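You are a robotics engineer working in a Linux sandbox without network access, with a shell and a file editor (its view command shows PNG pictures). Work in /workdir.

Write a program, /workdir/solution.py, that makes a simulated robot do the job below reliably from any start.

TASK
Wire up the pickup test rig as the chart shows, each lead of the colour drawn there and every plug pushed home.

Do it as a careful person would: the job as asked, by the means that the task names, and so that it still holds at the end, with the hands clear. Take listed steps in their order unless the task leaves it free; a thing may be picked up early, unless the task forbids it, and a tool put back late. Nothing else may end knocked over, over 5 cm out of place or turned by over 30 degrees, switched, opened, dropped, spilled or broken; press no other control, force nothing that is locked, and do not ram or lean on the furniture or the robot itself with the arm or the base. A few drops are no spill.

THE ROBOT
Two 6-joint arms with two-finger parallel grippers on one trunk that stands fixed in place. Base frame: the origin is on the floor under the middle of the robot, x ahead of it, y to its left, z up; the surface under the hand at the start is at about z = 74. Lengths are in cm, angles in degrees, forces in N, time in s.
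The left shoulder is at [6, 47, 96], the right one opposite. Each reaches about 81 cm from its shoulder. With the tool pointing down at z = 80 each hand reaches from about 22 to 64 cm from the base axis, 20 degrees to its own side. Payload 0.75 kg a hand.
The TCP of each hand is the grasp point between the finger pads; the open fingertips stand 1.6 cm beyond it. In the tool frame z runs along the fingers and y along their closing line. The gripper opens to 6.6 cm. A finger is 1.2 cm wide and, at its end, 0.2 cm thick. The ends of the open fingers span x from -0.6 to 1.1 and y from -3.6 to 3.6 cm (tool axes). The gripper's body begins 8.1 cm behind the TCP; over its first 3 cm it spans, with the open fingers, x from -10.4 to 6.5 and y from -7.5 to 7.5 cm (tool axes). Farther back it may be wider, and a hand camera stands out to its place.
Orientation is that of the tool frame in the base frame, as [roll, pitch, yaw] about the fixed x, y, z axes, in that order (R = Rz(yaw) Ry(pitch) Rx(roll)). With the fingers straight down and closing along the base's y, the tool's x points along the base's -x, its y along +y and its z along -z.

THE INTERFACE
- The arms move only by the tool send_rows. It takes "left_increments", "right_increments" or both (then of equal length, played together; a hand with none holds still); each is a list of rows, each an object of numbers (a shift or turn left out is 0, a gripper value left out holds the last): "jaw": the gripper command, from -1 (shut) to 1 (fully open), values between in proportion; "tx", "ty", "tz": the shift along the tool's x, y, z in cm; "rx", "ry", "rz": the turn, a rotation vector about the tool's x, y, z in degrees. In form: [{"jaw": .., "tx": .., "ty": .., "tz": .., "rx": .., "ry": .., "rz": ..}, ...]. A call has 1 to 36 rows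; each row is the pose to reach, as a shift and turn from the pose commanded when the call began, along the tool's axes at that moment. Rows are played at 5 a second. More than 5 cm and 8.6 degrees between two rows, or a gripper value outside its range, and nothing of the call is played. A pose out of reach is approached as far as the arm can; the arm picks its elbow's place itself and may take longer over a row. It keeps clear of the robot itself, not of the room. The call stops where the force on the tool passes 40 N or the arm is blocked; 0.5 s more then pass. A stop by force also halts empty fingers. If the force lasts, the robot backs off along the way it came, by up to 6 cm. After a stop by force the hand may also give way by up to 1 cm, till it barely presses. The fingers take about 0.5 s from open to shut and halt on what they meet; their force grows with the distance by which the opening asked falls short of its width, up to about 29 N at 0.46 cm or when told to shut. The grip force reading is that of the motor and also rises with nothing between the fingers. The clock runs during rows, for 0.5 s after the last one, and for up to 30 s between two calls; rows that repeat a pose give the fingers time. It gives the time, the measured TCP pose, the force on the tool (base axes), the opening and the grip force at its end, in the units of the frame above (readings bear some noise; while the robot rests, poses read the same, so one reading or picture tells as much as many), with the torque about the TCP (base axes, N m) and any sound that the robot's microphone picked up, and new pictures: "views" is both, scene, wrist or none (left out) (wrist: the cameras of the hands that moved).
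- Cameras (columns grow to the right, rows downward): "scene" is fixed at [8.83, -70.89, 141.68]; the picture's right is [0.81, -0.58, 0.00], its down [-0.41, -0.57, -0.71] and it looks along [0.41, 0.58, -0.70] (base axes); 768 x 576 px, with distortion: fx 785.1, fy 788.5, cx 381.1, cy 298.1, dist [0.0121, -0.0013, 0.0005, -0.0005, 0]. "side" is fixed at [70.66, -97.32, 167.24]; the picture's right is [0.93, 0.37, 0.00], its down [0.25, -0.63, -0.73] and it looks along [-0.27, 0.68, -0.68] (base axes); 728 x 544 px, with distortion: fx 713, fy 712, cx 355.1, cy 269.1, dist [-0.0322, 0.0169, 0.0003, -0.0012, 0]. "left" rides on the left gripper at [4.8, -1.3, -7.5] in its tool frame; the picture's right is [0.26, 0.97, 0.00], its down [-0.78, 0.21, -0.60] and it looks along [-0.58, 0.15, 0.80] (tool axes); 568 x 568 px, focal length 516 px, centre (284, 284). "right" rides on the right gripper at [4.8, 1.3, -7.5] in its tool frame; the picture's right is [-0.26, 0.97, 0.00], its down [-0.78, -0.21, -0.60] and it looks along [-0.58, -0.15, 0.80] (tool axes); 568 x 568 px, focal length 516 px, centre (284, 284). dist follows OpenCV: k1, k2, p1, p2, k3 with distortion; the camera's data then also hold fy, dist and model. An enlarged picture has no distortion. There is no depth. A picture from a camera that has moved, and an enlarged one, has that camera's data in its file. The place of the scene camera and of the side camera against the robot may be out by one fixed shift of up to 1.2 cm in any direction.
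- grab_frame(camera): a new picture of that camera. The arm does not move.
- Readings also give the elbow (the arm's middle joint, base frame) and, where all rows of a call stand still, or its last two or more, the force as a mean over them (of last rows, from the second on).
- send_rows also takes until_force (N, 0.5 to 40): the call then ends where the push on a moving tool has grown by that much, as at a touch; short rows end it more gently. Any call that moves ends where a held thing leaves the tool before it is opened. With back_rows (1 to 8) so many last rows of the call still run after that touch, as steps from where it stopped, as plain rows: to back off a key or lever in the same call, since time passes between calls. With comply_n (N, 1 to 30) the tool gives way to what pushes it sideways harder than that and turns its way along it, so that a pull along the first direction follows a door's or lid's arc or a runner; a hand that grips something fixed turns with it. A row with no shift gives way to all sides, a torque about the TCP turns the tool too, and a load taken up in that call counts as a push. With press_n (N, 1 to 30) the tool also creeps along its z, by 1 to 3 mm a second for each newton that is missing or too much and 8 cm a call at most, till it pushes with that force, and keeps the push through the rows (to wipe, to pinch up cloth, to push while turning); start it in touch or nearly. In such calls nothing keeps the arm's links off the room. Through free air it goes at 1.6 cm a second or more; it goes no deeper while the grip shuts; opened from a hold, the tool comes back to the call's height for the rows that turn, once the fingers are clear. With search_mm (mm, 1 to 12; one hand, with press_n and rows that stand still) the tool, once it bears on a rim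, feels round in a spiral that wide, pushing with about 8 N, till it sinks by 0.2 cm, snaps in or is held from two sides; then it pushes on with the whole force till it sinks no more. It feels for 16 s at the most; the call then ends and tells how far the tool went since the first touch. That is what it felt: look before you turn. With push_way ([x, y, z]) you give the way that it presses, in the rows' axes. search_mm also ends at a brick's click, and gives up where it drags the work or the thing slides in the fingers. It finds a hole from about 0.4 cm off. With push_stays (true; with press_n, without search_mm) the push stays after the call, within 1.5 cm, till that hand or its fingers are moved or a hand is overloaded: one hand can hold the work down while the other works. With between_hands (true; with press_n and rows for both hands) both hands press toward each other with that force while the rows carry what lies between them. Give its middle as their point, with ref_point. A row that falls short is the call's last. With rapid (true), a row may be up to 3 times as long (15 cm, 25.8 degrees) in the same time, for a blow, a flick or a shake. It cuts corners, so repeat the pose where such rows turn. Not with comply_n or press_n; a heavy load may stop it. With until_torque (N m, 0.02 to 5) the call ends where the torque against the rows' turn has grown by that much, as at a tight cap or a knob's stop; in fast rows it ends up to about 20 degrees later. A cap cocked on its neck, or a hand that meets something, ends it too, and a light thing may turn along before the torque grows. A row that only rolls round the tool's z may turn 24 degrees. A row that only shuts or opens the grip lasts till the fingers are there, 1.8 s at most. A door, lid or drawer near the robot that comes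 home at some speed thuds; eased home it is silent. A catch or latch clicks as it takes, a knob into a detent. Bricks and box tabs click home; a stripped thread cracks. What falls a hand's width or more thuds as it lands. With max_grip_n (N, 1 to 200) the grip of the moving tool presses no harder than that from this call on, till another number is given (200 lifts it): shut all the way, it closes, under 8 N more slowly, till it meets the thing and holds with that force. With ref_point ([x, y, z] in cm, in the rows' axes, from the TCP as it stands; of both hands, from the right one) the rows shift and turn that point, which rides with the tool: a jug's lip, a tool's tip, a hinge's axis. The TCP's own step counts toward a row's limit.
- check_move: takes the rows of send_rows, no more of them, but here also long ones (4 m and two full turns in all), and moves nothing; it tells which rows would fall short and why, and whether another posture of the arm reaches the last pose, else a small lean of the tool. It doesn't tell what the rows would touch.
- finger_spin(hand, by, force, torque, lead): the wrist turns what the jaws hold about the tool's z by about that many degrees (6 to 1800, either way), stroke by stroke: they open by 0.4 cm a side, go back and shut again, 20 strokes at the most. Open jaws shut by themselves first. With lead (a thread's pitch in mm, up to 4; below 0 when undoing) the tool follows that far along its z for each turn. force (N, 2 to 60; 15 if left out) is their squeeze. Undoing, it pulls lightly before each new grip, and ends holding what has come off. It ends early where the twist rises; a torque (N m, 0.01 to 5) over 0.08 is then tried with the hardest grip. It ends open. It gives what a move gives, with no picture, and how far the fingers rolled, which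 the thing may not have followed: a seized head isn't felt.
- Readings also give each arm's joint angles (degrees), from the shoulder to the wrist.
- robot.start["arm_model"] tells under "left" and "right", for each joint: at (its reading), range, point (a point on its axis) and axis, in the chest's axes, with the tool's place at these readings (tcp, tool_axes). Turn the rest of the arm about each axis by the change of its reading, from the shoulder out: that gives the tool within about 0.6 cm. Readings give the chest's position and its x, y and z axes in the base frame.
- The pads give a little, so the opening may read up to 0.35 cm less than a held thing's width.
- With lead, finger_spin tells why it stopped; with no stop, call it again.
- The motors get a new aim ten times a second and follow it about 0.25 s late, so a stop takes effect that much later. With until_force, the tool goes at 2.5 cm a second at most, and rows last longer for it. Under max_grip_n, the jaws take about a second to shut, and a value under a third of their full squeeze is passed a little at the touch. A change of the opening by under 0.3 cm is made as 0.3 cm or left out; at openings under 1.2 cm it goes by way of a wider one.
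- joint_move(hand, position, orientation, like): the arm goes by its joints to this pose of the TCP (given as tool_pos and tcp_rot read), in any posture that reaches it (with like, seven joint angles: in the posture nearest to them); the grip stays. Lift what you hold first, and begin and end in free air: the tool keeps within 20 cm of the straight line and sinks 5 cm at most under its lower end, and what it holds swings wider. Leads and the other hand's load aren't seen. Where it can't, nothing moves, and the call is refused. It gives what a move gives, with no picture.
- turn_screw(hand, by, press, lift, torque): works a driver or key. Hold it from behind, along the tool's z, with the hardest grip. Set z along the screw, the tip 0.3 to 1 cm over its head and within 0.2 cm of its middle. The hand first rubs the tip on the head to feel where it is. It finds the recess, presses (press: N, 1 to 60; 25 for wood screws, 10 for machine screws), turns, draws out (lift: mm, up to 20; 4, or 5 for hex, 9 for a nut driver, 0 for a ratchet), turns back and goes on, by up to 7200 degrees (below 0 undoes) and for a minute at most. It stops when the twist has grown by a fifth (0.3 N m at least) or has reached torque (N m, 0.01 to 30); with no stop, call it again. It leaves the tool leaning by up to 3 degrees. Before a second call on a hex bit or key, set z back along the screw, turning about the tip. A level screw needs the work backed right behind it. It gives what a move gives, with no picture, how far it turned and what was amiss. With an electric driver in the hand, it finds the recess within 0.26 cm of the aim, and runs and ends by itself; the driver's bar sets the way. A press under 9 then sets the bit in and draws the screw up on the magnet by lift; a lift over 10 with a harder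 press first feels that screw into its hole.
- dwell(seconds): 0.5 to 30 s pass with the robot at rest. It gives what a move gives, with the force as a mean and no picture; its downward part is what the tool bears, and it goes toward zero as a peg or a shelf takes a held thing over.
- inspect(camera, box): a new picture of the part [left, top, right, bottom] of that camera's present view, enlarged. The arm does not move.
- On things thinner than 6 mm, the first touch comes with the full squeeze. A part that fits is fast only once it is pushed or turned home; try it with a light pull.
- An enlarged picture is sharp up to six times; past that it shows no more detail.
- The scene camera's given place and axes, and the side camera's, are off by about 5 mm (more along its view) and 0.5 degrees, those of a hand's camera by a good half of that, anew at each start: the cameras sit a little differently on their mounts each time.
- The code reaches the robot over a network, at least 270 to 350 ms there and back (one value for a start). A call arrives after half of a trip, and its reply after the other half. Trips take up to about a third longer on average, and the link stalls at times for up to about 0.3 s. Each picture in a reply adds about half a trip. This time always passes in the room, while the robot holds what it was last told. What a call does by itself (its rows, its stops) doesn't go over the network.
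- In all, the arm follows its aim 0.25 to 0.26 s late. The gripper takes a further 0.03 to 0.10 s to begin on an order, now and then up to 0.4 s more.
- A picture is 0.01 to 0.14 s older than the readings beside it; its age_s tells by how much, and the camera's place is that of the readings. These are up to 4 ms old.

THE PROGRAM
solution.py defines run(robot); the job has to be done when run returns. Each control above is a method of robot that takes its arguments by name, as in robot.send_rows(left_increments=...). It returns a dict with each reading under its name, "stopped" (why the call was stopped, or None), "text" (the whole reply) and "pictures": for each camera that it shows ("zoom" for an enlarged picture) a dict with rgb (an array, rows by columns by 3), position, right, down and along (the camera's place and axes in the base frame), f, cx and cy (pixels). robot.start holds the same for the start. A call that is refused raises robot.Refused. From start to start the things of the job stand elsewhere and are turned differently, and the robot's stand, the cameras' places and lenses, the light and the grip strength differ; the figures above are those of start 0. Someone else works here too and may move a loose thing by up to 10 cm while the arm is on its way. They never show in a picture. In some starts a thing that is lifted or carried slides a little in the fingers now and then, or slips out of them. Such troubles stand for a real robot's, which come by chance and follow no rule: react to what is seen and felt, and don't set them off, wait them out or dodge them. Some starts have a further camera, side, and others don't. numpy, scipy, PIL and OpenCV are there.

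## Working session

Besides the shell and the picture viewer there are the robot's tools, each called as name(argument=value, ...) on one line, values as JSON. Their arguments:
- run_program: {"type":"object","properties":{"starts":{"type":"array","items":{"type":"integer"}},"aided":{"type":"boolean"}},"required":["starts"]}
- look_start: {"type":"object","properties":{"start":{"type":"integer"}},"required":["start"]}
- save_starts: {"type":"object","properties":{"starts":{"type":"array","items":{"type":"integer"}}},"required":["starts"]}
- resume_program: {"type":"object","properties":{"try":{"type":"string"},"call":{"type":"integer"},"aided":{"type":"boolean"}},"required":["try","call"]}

Start 0 reads:
time: 0.0
left_tool_pos: [34.87, 5.02, 102.2]
left_tcp_rot: [179.1, -0.6, 179.8]
left_contact_force: [-0.8, 0.4, 0.7]
left_ft_torque: [0.01, -0.02, 0.03]
left_gripper_width: 6.6
left_grip_force: 0.1
left_joint angles: [55.5, 33.9, 0.0, 47.2, 0.0, 99.9, 55.2]
left_elbow: [18.29, 29.12, 117.61]
right_tool_pos: [34.57, -23.49, 108.53]
right_tcp_rot: [-179.5, -0.6, -179.8]
right_contact_force: [0.5, -0.4, -0.3]
right_ft_torque: [0.0, 0.03, 0.01]
right_gripper_width: 6.6
right_grip_force: 0.1
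right_joint angles: [39.4, 2.7, 0.0, 81.9, 0.0, 96.2, 39.2]
right_elbow: [11.7, -42.31, 125.69]
chest position: [-0.01, 0.0, 96.0]
chest axes: [[1.0, 0.0004, 0.0], [-0.0004, 1.0, 0.0], [0.0, 0.0, 1.0]]
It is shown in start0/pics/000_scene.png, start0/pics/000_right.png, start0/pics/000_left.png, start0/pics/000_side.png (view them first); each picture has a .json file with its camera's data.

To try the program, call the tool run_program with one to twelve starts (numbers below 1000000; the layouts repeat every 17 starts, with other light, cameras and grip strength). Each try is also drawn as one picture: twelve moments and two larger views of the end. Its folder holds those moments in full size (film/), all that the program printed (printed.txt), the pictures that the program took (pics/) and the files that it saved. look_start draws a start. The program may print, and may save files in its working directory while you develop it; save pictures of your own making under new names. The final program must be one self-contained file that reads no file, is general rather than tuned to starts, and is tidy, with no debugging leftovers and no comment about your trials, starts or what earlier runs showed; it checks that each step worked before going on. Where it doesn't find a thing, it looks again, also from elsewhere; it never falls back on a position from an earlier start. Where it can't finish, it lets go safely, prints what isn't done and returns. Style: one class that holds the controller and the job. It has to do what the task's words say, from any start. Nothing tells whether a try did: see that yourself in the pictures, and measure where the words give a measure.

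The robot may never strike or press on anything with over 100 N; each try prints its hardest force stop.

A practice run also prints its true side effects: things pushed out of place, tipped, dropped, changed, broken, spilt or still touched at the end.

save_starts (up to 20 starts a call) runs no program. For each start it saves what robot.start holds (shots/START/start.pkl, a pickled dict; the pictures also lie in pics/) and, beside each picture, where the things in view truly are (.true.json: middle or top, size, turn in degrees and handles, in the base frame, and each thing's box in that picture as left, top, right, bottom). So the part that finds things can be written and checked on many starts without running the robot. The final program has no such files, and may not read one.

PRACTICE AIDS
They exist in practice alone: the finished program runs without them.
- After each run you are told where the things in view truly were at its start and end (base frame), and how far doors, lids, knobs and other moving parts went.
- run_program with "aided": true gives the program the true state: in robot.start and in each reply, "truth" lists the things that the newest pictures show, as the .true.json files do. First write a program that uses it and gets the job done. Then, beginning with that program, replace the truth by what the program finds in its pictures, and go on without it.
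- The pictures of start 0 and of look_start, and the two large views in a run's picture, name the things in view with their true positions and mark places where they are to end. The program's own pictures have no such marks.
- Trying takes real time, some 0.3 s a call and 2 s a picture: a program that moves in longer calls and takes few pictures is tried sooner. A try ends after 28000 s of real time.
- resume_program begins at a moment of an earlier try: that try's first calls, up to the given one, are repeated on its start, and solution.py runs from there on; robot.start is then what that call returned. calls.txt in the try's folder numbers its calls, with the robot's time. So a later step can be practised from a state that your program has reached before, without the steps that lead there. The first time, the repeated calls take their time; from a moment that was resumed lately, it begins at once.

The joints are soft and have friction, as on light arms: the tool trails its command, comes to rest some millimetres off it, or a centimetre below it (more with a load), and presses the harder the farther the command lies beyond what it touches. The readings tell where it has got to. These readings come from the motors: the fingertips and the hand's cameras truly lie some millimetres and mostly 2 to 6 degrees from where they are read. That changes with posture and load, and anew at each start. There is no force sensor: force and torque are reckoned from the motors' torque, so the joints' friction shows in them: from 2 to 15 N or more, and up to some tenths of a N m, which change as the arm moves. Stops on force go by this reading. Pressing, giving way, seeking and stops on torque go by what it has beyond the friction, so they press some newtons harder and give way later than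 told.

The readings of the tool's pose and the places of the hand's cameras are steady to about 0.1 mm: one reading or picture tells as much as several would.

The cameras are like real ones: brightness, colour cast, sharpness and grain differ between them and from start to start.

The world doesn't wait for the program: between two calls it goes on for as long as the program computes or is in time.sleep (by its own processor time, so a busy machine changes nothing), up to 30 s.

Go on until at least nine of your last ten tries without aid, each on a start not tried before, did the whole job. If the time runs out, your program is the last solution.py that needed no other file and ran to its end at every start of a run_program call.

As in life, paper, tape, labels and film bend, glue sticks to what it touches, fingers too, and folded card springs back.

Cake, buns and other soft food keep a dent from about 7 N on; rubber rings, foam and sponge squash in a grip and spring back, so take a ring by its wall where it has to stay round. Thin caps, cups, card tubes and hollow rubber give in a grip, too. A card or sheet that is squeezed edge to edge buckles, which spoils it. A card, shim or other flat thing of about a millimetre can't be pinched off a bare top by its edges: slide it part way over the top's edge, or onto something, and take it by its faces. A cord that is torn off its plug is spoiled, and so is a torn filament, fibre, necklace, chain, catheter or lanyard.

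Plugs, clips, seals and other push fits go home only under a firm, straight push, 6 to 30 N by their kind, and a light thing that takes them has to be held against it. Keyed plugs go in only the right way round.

```bash
cd /workdir; ls -laR . | head -50; cat start0/pics/*.json; nproc; free -g; python3 --version
```

```text
.:
total 16
drwxr-xr-x  4 agent agent 4096 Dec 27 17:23 .
drwxr-xr-x 22 root  root  4096 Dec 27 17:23 ..
drwxr-xr-x  2 agent agent 4096 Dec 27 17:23 pics
drwxr-xr-x  3 agent agent 4096 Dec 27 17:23 start0

./pics:
total 8
drwxr-xr-x 2 agent agent 4096 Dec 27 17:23 .
drwxr-xr-x 4 agent agent 4096 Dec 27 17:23 ..

./start0:
total 12
drwxr-xr-x 3 agent agent 4096 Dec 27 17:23 .
drwxr-xr-x 4 agent agent 4096 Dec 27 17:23 ..
drwxr-xr-x 2 agent agent 4096 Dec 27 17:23 pics

./start0/pics:
total 2152
drwxr-xr-x 2 agent agent   4096 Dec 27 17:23 .
drwxr-xr-x 3 agent agent   4096 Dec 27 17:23 ..
-rw-r--r-- 1 agent agent    194 Jan  1  1970 000_left.json
-rw-r--r-- 1 agent agent 469995 Jan  1  1970 000_left.png
-rw-r--r-- 1 agent agent    197 Jan  1  1970 000_right.json
-rw-r--r-- 1 agent agent 351922 Jan  1  1970 000_right.png
-rw-r--r-- 1 agent agent    274 Jan  1  1970 000_scene.json
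-rw-r--r-- 1 agent agent 766273 Jan  1  1970 000_scene.png
-rw-r--r-- 1 agent agent    275 Jan  1  1970 000_side.json
-rw-r--r-- 1 agent agent 583963 Jan  1  1970 000_side.png
{"position": [30.03, 3.6, 109.77], "right": [-0.2518, 0.9676, 0.0193], "down": [0.7833, 0.1922, 0.5911], "along": [0.5683, 0.1639, -0.8063], "f": 515.6, "cx": 284.0, "cy": 284.0, "age_s": 0.131}{"position": [29.88, -22.1, 115.89], "right": [0.2531, 0.9674, -0.011], "down": [0.7832, -0.1982, 0.5893], "along": [0.5679, -0.1577, -0.8078], "f": 515.6, "cx": 284.0, "cy": 284.0, "age_s": 0.109}{"position": [8.83, -70.89, 141.68], "right": [0.815, -0.5794, 0.0], "down": [-0.4058, -0.5707, -0.7139], "along": [0.4137, 0.5818, -0.7002], "f": 785.1, "cx": 381.1, "cy": 298.1, "fy": 788.5, "dist": [0.0121, -0.0013, 0.0005, -0.0005, 0], "model": "radial", "age_s": 0.112}{"position": [70.66, -97.32, 167.24], "right": [0.9299, 0.3678, 0.0], "down": [0.2503, -0.6328, -0.7327], "along": [-0.2695, 0.6814, -0.6805], "f": 713.0, "cx": 355.1, "cy": 269.1, "fy": 712.0, "dist": [-0.0322, 0.0169, 0.0003, -0.0012, 0], "model": "radial", "age_s": 0.109}2
               total        used        free      shared  buff/cache   available
Mem:               3           0           3           0           0           3
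Swap:              0           0           0
Python 3.13.15
```

View /workdir/start0/pics/000_scene.png

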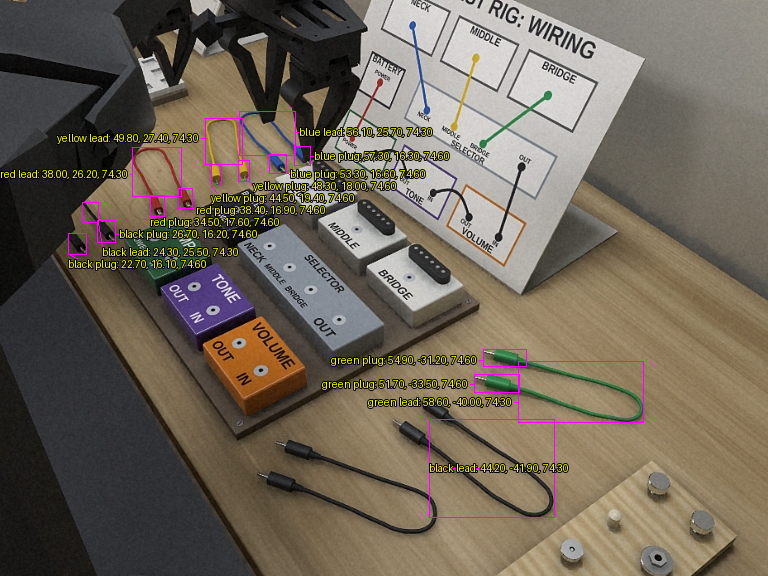

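View /workdir/start0/pics/000_right.png

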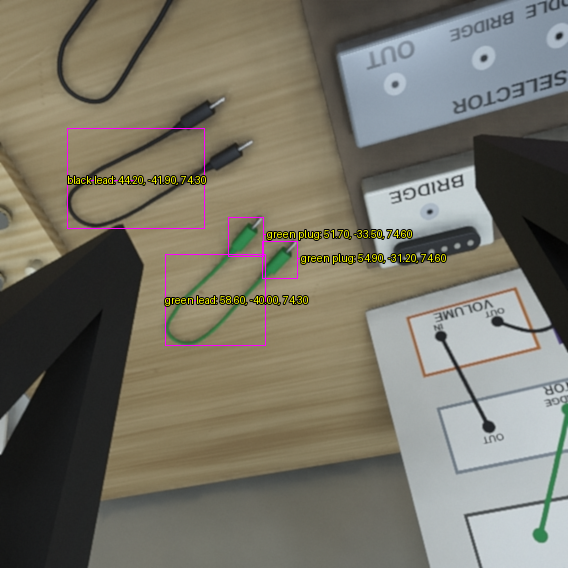

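View /workdir/start0/pics/000_left.png

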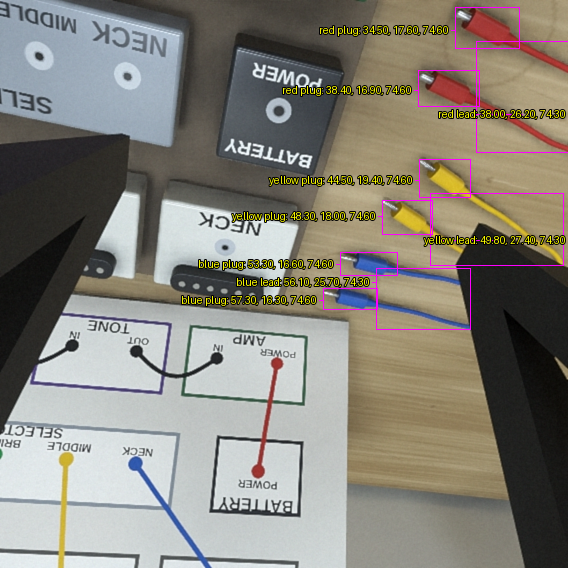

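View /workdir/start0/pics/000_side.png

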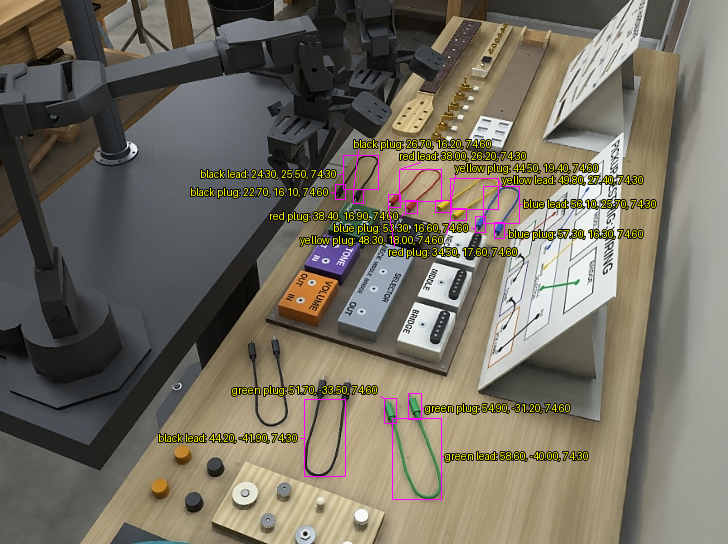

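save_starts(starts=[0,1,2,3,4,5,6,7,8,9,10,11,12,13,14,15,16])

```text
shots/0: start.pkl, pics/000_scene.true.json, pics/000_right.true.json, pics/000_left.true.json, pics/000_side.true.json
shots/1: start.pkl, pics/000_scene.true.json, pics/000_right.true.json, pics/000_left.true.json, pics/000_side.true.json
shots/2: start.pkl, pics/000_scene.true.json, pics/000_right.true.json, pics/000_left.true.json, pics/000_side.true.json
shots/3: start.pkl, pics/000_scene.true.json, pics/000_right.true.json, pics/000_left.true.json, pics/000_side.true.json
shots/4: start.pkl, pics/000_scene.true.json, pics/000_right.true.json, pics/000_left.true.json, pics/000_side.true.json
shots/5: start.pkl, pics/000_scene.true.json, pics/000_right.true.json, pics/000_left.true.json, pics/000_side.true.json
shots/6: start.pkl, pics/000_scene.true.json, pics/000_right.true.json, pics/000_left.true.json, pics/000_side.true.json
shots/7: start.pkl, pics/000_scene.true.json, pics/000_right.true.json, pics/000_left.true.json, pics/000_side.true.json
shots/8: start.pkl, pics/000_scene.true.json, pics/000_right.true.json, pics/000_left.true.json, pics/000_side.true.json
shots/9: start.pkl, pics/000_scene.true.json, pics/000_right.true.json, pics/000_left.true.json, pics/000_side.true.json
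shots/10: start.pkl, pics/000_scene.true.json, pics/000_right.true.json, pics/000_left.true.json, pics/000_side.true.json
shots/11: start.pkl, pics/000_scene.true.json, pics/000_right.true.json, pics/000_left.true.json, pics/000_side.true.json
shots/12: start.pkl, pics/000_scene.true.json, pics/000_right.true.json, pics/000_left.true.json, pics/000_side.true.json
shots/13: start.pkl, pics/000_scene.true.json, pics/000_right.true.json, pics/000_left.true.json, pics/000_side.true.json
shots/14: start.pkl, pics/000_scene.true.json, pics/000_right.true.json, pics/000_left.true.json, pics/000_side.true.json
shots/15: start.pkl, pics/000_scene.true.json, pics/000_right.true.json, pics/000_left.true.json, pics/000_side.true.json
shots/16: start.pkl, pics/000_scene.true.json, pics/000_right.true.json, pics/000_left.true.json, pics/000_side.true.json
```

```bash
cd /workdir; ls -R shots/0; for c in scene right left side; do echo $c; cat shots/0/pics/000_$c.true.json; echo; done; python3 -c "
import pickle,numpy as np
d=pickle.load(open('shots/0/start.pkl','rb'))
for k,v in d.items():
    if k=='pictures':
        for c,p in v.items(): print(c,{a:(b.shape if a=='rgb' else b) for a,b in p.items()})
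    else: print(k,':',v)
"; pip list 2>/dev/null
```

```text
shots/0:
pics
start.pkl

shots/0/pics:
000_left.json
000_left.png
000_left.true.json
000_right.json
000_right.png
000_right.true.json
000_scene.json
000_scene.png
000_scene.true.json
000_side.json
000_side.png
000_side.true.json
scene
{"time_s": 0.0, "things": [{"name": "blue lead", "centre": [56.1, 25.7, 74.3], "corners": [[53.5, 18.9, 74.6], [57.5, 18.6, 74.6], [58.0, 31.5, 74.2], [55.2, 31.5, 74.2]], "top_z": 74.6, "box": [239, 111, 295, 155]}, {"name": "blue plug", "centre": [57.3, 16.3, 74.6], "size": [1.2, 1.2, 5.0], "yaw": 131.0, "tilt": 90, "foot_top_z": [74.0, 75.2], "box": [294, 146, 310, 165]}, {"name": "blue plug", "centre": [53.3, 16.6, 74.6], "size": [1.2, 1.2, 5.0], "yaw": 42.0, "tilt": 90, "foot_top_z": [74.0, 75.2], "box": [269, 154, 286, 173]}, {"name": "yellow lead", "centre": [49.8, 27.4, 74.3], "corners": [[45.4, 21.6, 74.6], [49.1, 20.2, 74.6], [53.4, 31.9, 74.2], [50.6, 33.2, 74.2]], "top_z": 74.6, "box": [205, 118, 242, 164]}, {"name": "yellow plug", "centre": [48.3, 18.0, 74.6], "size": [1.2, 1.2, 5.0], "yaw": 95.0, "tilt": 90, "foot_top_z": [74.0, 75.2], "box": [238, 160, 249, 181]}, {"name": "yellow plug", "centre": [44.5, 19.4, 74.6], "size": [1.2, 1.2, 5.0], "yaw": 102.0, "tilt": 90, "foot_top_z": [74.0, 75.2], "box": [211, 164, 221, 185]}, {"name": "red lead", "centre": [38.0, 26.2, 74.3], "corners": [[34.8, 19.7, 74.6], [38.8, 19.0, 74.6], [40.5, 31.2, 74.2], [37.4, 31.8, 74.2]], "top_z": 74.6, "box": [132, 147, 181, 196]}, {"name": "red plug", "centre": [38.4, 16.9, 74.6], "size": [1.2, 1.2, 4.6], "yaw": 130.0, "tilt": 90, "foot_top_z": [74.0, 75.2], "box": [178, 188, 192, 208]}, {"name": "red plug", "centre": [34.5, 17.6, 74.6], "size": [1.2, 1.2, 4.6], "yaw": 126.0, "tilt": 90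, "foot_top_z": [74.0, 75.2], "box": [150, 195, 164, 216]}, {"name": "black lead", "centre": [24.3, 25.5, 74.3], "corners": [[22.2, 31.0, 74.2], [22.6, 18.4, 74.6], [26.6, 18.5, 74.6], [25.1, 31.6, 74.2]], "top_z": 74.6, "box": [82, 202, 98, 222]}, {"name": "black plug", "centre": [26.7, 16.2, 74.6], "size": [1.2, 1.2, 5.0], "yaw": 141.0, "tilt": 90, "foot_top_z": [74.0, 75.2], "box": [97, 220, 115, 242]}, {"name": "black plug", "centre": [22.7, 16.1, 74.6], "size": [1.2, 1.2, 5.0], "yaw": 122.0, "tilt": 90, "foot_top_z": [74.0, 75.2], "box": [68, 233, 86, 254]}, {"name": "green lead", "centre": [58.6, -40.0, 74.3], "corners": [[53.0, -35.4, 74.6], [60.4, -45.4, 74.2], [62.9, -43.9, 74.2], [56.3, -33.1, 74.6]], "top_z": 74.6, "box": [518, 361, 643, 422]}, {"name": "green plug", "centre": [54.9, -31.2, 74.6], "size": [1.2, 1.2, 5.0], "yaw": 82.0, "tilt": 90, "foot_top_z": [74.0, 75.2], "box": [483, 349, 526, 366]}, {"name": "green plug", "centre": [51.7, -33.5, 74.6], "size": [1.2, 1.2, 5.0], "yaw": 170.0, "tilt": 90, "foot_top_z": [74.0, 75.2], "box": [474, 374, 519, 392]}, {"name": "black lead", "centre": [44.2, -41.9, 74.3], "corners": [[40.6, -35.6, 74.6], [43.9, -47.6, 74.2], [46.8, -47.0, 74.2], [44.5, -34.6, 74.6]], "top_z": 74.6, "box": [429, 419, 554, 517]}]}
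right
{"time_s": 0.0, "things": [{"name": "blue lead", "centre": [56.1, 25.7, 74.3], "corners": [[53.5, 18.9, 74.6], [57.5, 18.6, 74.6], [58.0, 31.5, 74.2], [55.2, 31.5, 74.2]], "top_z": 74.6}, {"name": "blue plug", "centre": [57.3, 16.3, 74.6], "size": [1.2, 1.2, 5.0], "yaw": 131.0, "tilt": 90, "foot_top_z": [74.0, 75.2]}, {"name": "blue plug", "centre": [53.3, 16.6, 74.6], "size": [1.2, 1.2, 5.0], "yaw": 42.0, "tilt": 90, "foot_top_z": [74.0, 75.2]}, {"name": "yellow lead", "centre": [49.8, 27.4, 74.3], "corners": [[45.4, 21.6, 74.6], [49.1, 20.2, 74.6], [53.4, 31.9, 74.2], [50.6, 33.2, 74.2]], "top_z": 74.6}, {"name": "yellow plug", "centre": [48.3, 18.0, 74.6], "size": [1.2, 1.2, 5.0], "yaw": 95.0, "tilt": 90, "foot_top_z": [74.0, 75.2]}, {"name": "yellow plug", "centre": [44.5, 19.4, 74.6], "size": [1.2, 1.2, 5.0], "yaw": 102.0, "tilt": 90, "foot_top_z": [74.0, 75.2]}, {"name": "red lead", "centre": [38.0, 26.2, 74.3], "corners": [[34.8, 19.7, 74.6], [38.8, 19.0, 74.6], [40.5, 31.2, 74.2], [37.4, 31.8, 74.2]], "top_z": 74.6}, {"name": "red plug", "centre": [38.4, 16.9, 74.6], "size": [1.2, 1.2, 4.6], "yaw": 130.0, "tilt": 90, "foot_top_z": [74.0, 75.2]}, {"name": "red plug", "centre": [34.5, 17.6, 74.6], "size": [1.2, 1.2, 4.6], "yaw": 126.0, "tilt": 90, "foot_top_z": [74.0, 75.2]}, {"name": "black lead", "centre": [24.3, 25.5, 74.3], "corners": [[22.2, 31.0, 74.2], [22.6, 18.4, 74.6], [26.6, 18.5, 74.6], [25.1, 31.6, 74.2]], "top_z": 74.6}, {"name": "black plug", "centre": [26.7, 16.2, 74.6], "size": [1.2, 1.2, 5.0], "yaw": 141.0, "tilt": 90, "foot_top_z": [74.0, 75.2]}, {"name": "black plug", "centre": [22.7, 16.1, 74.6], "size": [1.2, 1.2, 5.0], "yaw": 122.0, "tilt": 90, "foot_top_z": [74.0, 75.2]}, {"name": "green lead", "centre": [58.6, -40.0, 74.3], "corners":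 [[53.0, -35.4, 74.6], [60.4, -45.4, 74.2], [62.9, -43.9, 74.2], [56.3, -33.1, 74.6]], "top_z": 74.6, "box": [165, 254, 265, 345]}, {"name": "green plug", "centre": [54.9, -31.2, 74.6], "size": [1.2, 1.2, 5.0], "yaw": 82.0, "tilt": 90, "foot_top_z": [74.0, 75.2], "box": [262, 241, 297, 278]}, {"name": "green plug", "centre": [51.7, -33.5, 74.6], "size": [1.2, 1.2, 5.0], "yaw": 170.0, "tilt": 90, "foot_top_z": [74.0, 75.2], "box": [228, 217, 263, 256]}, {"name": "black lead", "centre": [44.2, -41.9, 74.3], "corners": [[40.6, -35.6, 74.6], [43.9, -47.6, 74.2], [46.8, -47.0, 74.2], [44.5, -34.6, 74.6]], "top_z": 74.6, "box": [67, 128, 204, 228]}]}
left
{"time_s": 0.0, "things": [{"name": "blue lead", "centre": [56.1, 25.7, 74.3], "corners": [[53.5, 18.9, 74.6], [57.5, 18.6, 74.6], [58.0, 31.5, 74.2], [55.2, 31.5, 74.2]], "top_z": 74.6, "box": [376, 268, 470, 329]}, {"name": "blue plug", "centre": [57.3, 16.3, 74.6], "size": [1.2, 1.2, 5.0], "yaw": 131.0, "tilt": 90, "foot_top_z": [74.0, 75.2], "box": [323, 288, 377, 309]}, {"name": "blue plug", "centre": [53.3, 16.6, 74.6], "size": [1.2, 1.2, 5.0], "yaw": 42.0, "tilt": 90, "foot_top_z": [74.0, 75.2], "box": [340, 252, 397, 275]}, {"name": "yellow lead", "centre": [49.8, 27.4, 74.3], "corners": [[45.4, 21.6, 74.6], [49.1, 20.2, 74.6], [53.4, 31.9, 74.2], [50.6, 33.2, 74.2]], "top_z": 74.6, "box": [430, 193, 563, 265]}, {"name": "yellow plug", "centre": [48.3, 18.0, 74.6], "size": [1.2, 1.2, 5.0], "yaw": 95.0, "tilt": 90, "foot_top_z": [74.0, 75.2], "box": [382, 200, 432, 234]}, {"name": "yellow plug", "centre": [44.5, 19.4, 74.6], "size": [1.2, 1.2, 5.0], "yaw": 102.0, "tilt": 90, "foot_top_z": [74.0, 75.2], "box": [419, 159, 470, 197]}, {"name": "red lead", "centre": [38.0, 26.2, 74.3], "corners": [[34.8, 19.7, 74.6], [38.8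, 19.0, 74.6], [40.5, 31.2, 74.2], [37.4, 31.8, 74.2]], "top_z": 74.6, "box": [476, 41, 568, 152]}, {"name": "red plug", "centre": [38.4, 16.9, 74.6], "size": [1.2, 1.2, 4.6], "yaw": 130.0, "tilt": 90, "foot_top_z": [74.0, 75.2], "box": [418, 70, 479, 106]}, {"name": "red plug", "centre": [34.5, 17.6, 74.6], "size": [1.2, 1.2, 4.6], "yaw": 126.0, "tilt": 90, "foot_top_z": [74.0, 75.2], "box": [455, 7, 519, 48]}, {"name": "black lead", "centre": [24.3, 25.5, 74.3], "corners": [[22.2, 31.0, 74.2], [22.6, 18.4, 74.6], [26.6, 18.5, 74.6], [25.1, 31.6, 74.2]], "top_z": 74.6}, {"name": "black plug", "centre": [26.7, 16.2, 74.6], "size": [1.2, 1.2, 5.0], "yaw": 141.0, "tilt": 90, "foot_top_z": [74.0, 75.2]}, {"name": "black plug", "centre": [22.7, 16.1, 74.6], "size": [1.2, 1.2, 5.0], "yaw": 122.0, "tilt": 90, "foot_top_z": [74.0, 75.2]}, {"name": "green lead", "centre": [58.6, -40.0, 74.3], "corners": [[53.0, -35.4, 74.6], [60.4, -45.4, 74.2], [62.9, -43.9, 74.2], [56.3, -33.1, 74.6]], "top_z": 74.6}, {"name": "green plug", "centre": [54.9, -31.2, 74.6], "size": [1.2, 1.2, 5.0], "yaw": 82.0, "tilt": 90, "foot_top_z": [74.0, 75.2]}, {"name": "green plug", "centre": [51.7, -33.5, 74.6], "size": [1.2, 1.2, 5.0], "yaw": 170.0, "tilt": 90, "foot_top_z": [74.0, 75.2]}, {"name": "black lead", "centre": [44.2, -41.9, 74.3], "corners": [[40.6, -35.6, 74.6], [43.9, -47.6, 74.2], [46.8, -47.0, 74.2], [44.5, -34.6, 74.6]], "top_z": 74.6}]}
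side
{"time_s": 0.0, "things": [{"name": "blue lead", "centre": [56.1, 25.7, 74.3], "corners": [[53.5, 18.9, 74.6], [57.5, 18.6, 74.6], [58.0, 31.5, 74.2], [55.2, 31.5, 74.2]], "top_z": 74.6, "box": [483, 186, 519, 223]}, {"name": "blue plug", "centre": [57.3, 16.3, 74.6], "size": [1.2, 1.2, 5.0], "yaw": 131.0, "tilt": 90, "foot_top_z": [74.0, 75.2], "box": [494, 222, 504, 238]}, {"name": "blue plug", "centre": [53.3, 16.6, 74.6], "size": [1.2, 1.2, 5.0], "yaw": 42.0, "tilt": 90, "foot_top_z": [74.0, 75.2], "box": [475, 216, 485, 232]}, {"name": "yellow lead", "centre": [49.8, 27.4, 74.3], "corners": [[45.4, 21.6, 74.6], [49.1, 20.2, 74.6], [53.4, 31.9, 74.2], [50.6, 33.2, 74.2]], "top_z": 74.6, "box": [450, 178, 498, 209]}, {"name": "yellow plug", "centre": [48.3, 18.0, 74.6], "size": [1.2, 1.2, 5.0], "yaw": 95.0, "tilt": 90, "foot_top_z": [74.0, 75.2], "box": [450, 208, 466, 220]}, {"name": "yellow plug", "centre": [44.5, 19.4, 74.6], "size": [1.2, 1.2, 5.0], "yaw": 102.0, "tilt": 90, "foot_top_z": [74.0, 75.2], "box": [435, 200, 451, 212]}, {"name": "red lead", "centre": [38.0, 26.2, 74.3], "corners": [[34.8, 19.7, 74.6], [38.8, 19.0, 74.6], [40.5, 31.2, 74.2], [37.4, 31.8, 74.2]], "top_z": 74.6, "box": [399, 169, 441, 201]}, {"name": "red plug", "centre": [38.4, 16.9, 74.6], "size": [1.2, 1.2, 4.6], "yaw": 130.0, "tilt": 90, "foot_top_z": [74.0, 75.2], "box": [405, 200, 417, 213]}, {"name": "red plug", "centre": [34.5, 17.6, 74.6], "size": [1.2, 1.2, 4.6], "yaw": 126.0, "tilt": 90, "foot_top_z": [74.0, 75.2], "box": [388, 194, 400, 207]}, {"name": "black lead", "centre": [24.3, 25.5, 74.3], "corners": [[22.2, 31.0, 74.2], [22.6, 18.4, 74.6], [26.6, 18.5, 74.6], [25.1, 31.6, 74.2]], "top_z": 74.6, "box": [343, 155, 378, 189]}, {"name": "black plug", "centre": [26.7, 16.2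, 74.6], "size": [1.2, 1.2, 5.0], "yaw": 141.0, "tilt": 90, "foot_top_z": [74.0, 75.2], "box": [353, 189, 363, 203]}, {"name": "black plug", "centre": [22.7, 16.1, 74.6], "size": [1.2, 1.2, 5.0], "yaw": 122.0, "tilt": 90, "foot_top_z": [74.0, 75.2], "box": [335, 184, 345, 199]}, {"name": "green lead", "centre": [58.6, -40.0, 74.3], "corners": [[53.0, -35.4, 74.6], [60.4, -45.4, 74.2], [62.9, -43.9, 74.2], [56.3, -33.1, 74.6]], "top_z": 74.6, "box": [392, 418, 441, 499]}, {"name": "green plug", "centre": [54.9, -31.2, 74.6], "size": [1.2, 1.2, 5.0], "yaw": 82.0, "tilt": 90, "foot_top_z": [74.0, 75.2], "box": [408, 393, 421, 419]}, {"name": "green plug", "centre": [51.7, -33.5, 74.6], "size": [1.2, 1.2, 5.0], "yaw": 170.0, "tilt": 90, "foot_top_z": [74.0, 75.2], "box": [384, 398, 396, 423]}, {"name": "black lead", "centre": [44.2, -41.9, 74.3], "corners": [[40.6, -35.6, 74.6], [43.9, -47.6, 74.2], [46.8, -47.0, 74.2], [44.5, -34.6, 74.6]], "top_z": 74.6, "box": [304, 399, 345, 476]}]}
stopped : None
text : time: 0.0
left_tool_pos: [34.87, 5.02, 102.2]
left_tcp_rot: [179.1, -0.6, 179.8]
left_contact_force: [-0.8, 0.4, 0.7]
left_ft_torque: [0.01, -0.02, 0.03]
left_gripper_width: 6.6
left_grip_force: 0.1
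left_joint angles: [55.5, 33.9, 0.0, 47.2, 0.0, 99.9, 55.2]
left_elbow: [18.29, 29.12, 117.61]
right_tool_pos: [34.57, -23.49, 108.53]
right_tcp_rot: [-179.5, -0.6, -179.8]
right_contact_force: [0.5, -0.4, -0.3]
right_ft_torque: [0.0, 0.03, 0.01]
right_gripper_width: 6.6
right_grip_force: 0.1
right_joint angles: [39.4, 2.7, 0.0, 81.9, 0.0, 96.2, 39.2]
right_elbow: [11.7, -42.31, 125.69]
chest position: [-0.01, 0.0, 96.0]
chest axes: [[1.0, 0.0004, 0.0], [-0.0004, 1.0, 0.0], [0.0, 0.0, 1.0]]
time : 0.0
left_tool_pos : [34.87, 5.02, 102.2]
left_tcp_rot : [179.1, -0.6, 179.8]
left_contact_force : [-0.8, 0.4, 0.7]
left_ft_torque : [0.01, -0.02, 0.03]
left_gripper_width : 6.6
left_grip_force : 0.1
left_joint angles : [55.5, 33.9, 0.0, 47.2, 0.0, 99.9, 55.2]
left_elbow : [18.29, 29.12, 117.61]
right_tool_pos : [34.57, -23.49, 108.53]
right_tcp_rot : [-179.5, -0.6, -179.8]
right_contact_force : [0.5, -0.4, -0.3]
right_ft_torque : [0.0, 0.03, 0.01]
right_gripper_width : 6.6
right_grip_force : 0.1
right_joint angles : [39.4, 2.7, 0.0, 81.9, 0.0, 96.2, 39.2]
right_elbow : [11.7, -42.31, 125.69]
chest position : [-0.01, 0.0, 96.0]
chest axes : [[1.0, 0.0004, 0.0], [-0.0004, 1.0, 0.0], [0.0, 0.0, 1.0]]
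scene {'position': array([  8.83, -70.89, 141.68]), 'right': array([ 0.815 , -0.5794,  0.    ]), 'down': array([-0.4058, -0.5707, -0.7139]), 'along': array([ 0.4137,  0.5818, -0.7002]), 'f': 785.1, 'cx': 381.1, 'cy': 298.1, 'fy': 788.5, 'dist': array([ 0.0121, -0.0013,  0.0005, -0.0005,  0.    ]), 'model': 'radial', 'age_s': 0.112, 'rgb': (576, 768, 3)}
right {'position': array([ 29.88, -22.1 , 115.89]), 'right': array([ 0.2531,  0.9674, -0.011 ]), 'down': array([ 0.7832, -0.1982,  0.5893]), 'along': array([ 0.5679, -0.1577, -0.8078]), 'f': 515.6, 'cx': 284.0, 'cy': 284.0, 'age_s': 0.109, 'rgb': (568, 568, 3)}
left {'position': array([ 30.03,   3.6 , 109.77]), 'right': array([-0.2518,  0.9676,  0.0193]), 'down': array([0.7833, 0.1922, 0.5911]), 'along': array([ 0.5683,  0.1639, -0.8063]), 'f': 515.6, 'cx': 284.0, 'cy': 284.0, 'age_s': 0.131, 'rgb': (568, 568, 3)}
side {'position': array([ 70.66, -97.32, 167.24]), 'right': array([0.9299, 0.3678, 0.    ]), 'down': array([ 0.2503, -0.6328, -0.7327]), 'along': array([-0.2695,  0.6814, -0.6805]), 'f': 713.0, 'cx': 355.1, 'cy': 269.1, 'fy': 712.0, 'dist': array([-0.0322,  0.0169,  0.0003, -0.0012,  0.    ]), 'model': 'radial', 'age_s': 0.109, 'rgb': (544, 728, 3)}
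arm_model : {'left': {'at': [55.47, 33.95, 0.0, 47.22, 0.0, 99.94, 55.2], 'range': [[-175.0, 175.0], [-104.0, 70.0], [0.0, 0.0], [2.0, 178.0], [-175.0, 175.0], [-105.0, 126.0], [-175.0, 175.0]], 'point': [[6.0, 47.0, -4.81], [6.0, 47.0, 0.0], [6.0, 47.0, 0.0], [18.3, 29.13, 21.56], [29.5, 12.84, 24.63], [35.1, 4.7, 26.17], [34.98, 4.87, 15.69]], 'axis': [[0.0, 0.0, -1.0], [0.8239, 0.5668, 0.0], [0.0, 0.0, 0.0], [0.8239, 0.5668, 0.0], [-0.56, 0.8141, -0.1536], [0.8239, 0.5668, 0.0], [0.0109, -0.0158, 0.9998]], 'slides': [False, False, False, False, False, False, False], 'tcp': [34.89, 5.02, 6.2], 'tool_axes': [[-0.9999, 0.004, 0.0102], [0.0042, 0.9999, 0.0158], [-0.0101, 0.0158, -0.9998]]}, 'right': {'at': [39.45, 2.75, 0.0, 81.89, -0.01, 96.18, 39.23], 'range': [[-175.0, 175.0], [-104.0, 70.0], [0.0, 0.0], [2.0, 178.0], [-175.0, 175.0], [-105.0, 126.0], [-175.0, 175.0]], 'point': [[6.0, -47.0, -4.8], [6.0, -47.0, 0.0], [6.0, -47.0, 0.0], [11.7, -42.31, 29.68], [27.08, -29.66, 31.55], [34.77, -23.33, 32.48], [34.65, -23.43, 22.01]], 'axis': [[0.0, 0.0, 1.0], [-0.6354, 0.7722, 0.0], [0.0, 0.0, 0.0], [-0.6354, 0.7722, 0.0], [0.7688, 0.6326, 0.0935], [-0.6354, 0.7722, -0.0002], [-0.0109, -0.0092, -0.9999]], 'slides': [False, False, False, False, False, False, False], 'tcp': [34.56, -23.51, 12.51], 'tool_axes': [[-0.9999, -0.0029, 0.0101], [-0.003, 1.0, -0.0092], [-0.0101, -0.0092, -0.9999]]}}
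```

```bash
cd /workdir; python3 -c "
import numpy, scipy, PIL, cv2
print(numpy.__version__, scipy.__version__, PIL.__version__, cv2.__version__)
import importlib.metadata as m
print([d.metadata['Name'] for d in m.distributions()])
"; mkdir -p view; cat > mont.py <<'EOF'
import sys, cv2, numpy as np
def mont(files, cols, out, scale=1.0, labels=None):
    ims=[cv2.imread(f) if isinstance(f,str) else f for f in files]
    ims=[cv2.resize(i,None,fx=scale,fy=scale,interpolation=cv2.INTER_AREA if scale<1 else cv2.INTER_CUBIC) for i in ims]
    h=max(i.shape[0] for i in ims); w=max(i.shape[1] for i in ims)
    rows=(len(ims)+cols-1)//cols
    M=np.zeros((rows*h,cols*w,3),np.uint8)
    for k,i in enumerate(ims):
        r,c=divmod(k,cols); M[r*h:r*h+i.shape[0],c*w:c*w+i.shape[1]]=i
        if labels: cv2.putText(M,str(labels[k]),(c*w+5,r*h+20),0,0.6,(0,255,255),2)
    cv2.imwrite(out,M)
EOF
python3 -c "
from mont import *
for a in range(0,17,6):
    s=list(range(a,min(a+6,17)))
    mont([f'shots/{i}/pics/000_scene.png' for i in s],3,f'view/scene{a}.png',0.85,s)
"
```

```text
2.3.5 1.16.1 12.3.0 4.12.0
['opencv-python-headless', 'PyOpenGL', 'scipy', 'pillow', 'fsspec', 'numpy', 'absl-py', 'glfw', 'mujoco', 'etils', 'typing_extensions', 'importlib_resources', 'zipp']
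```

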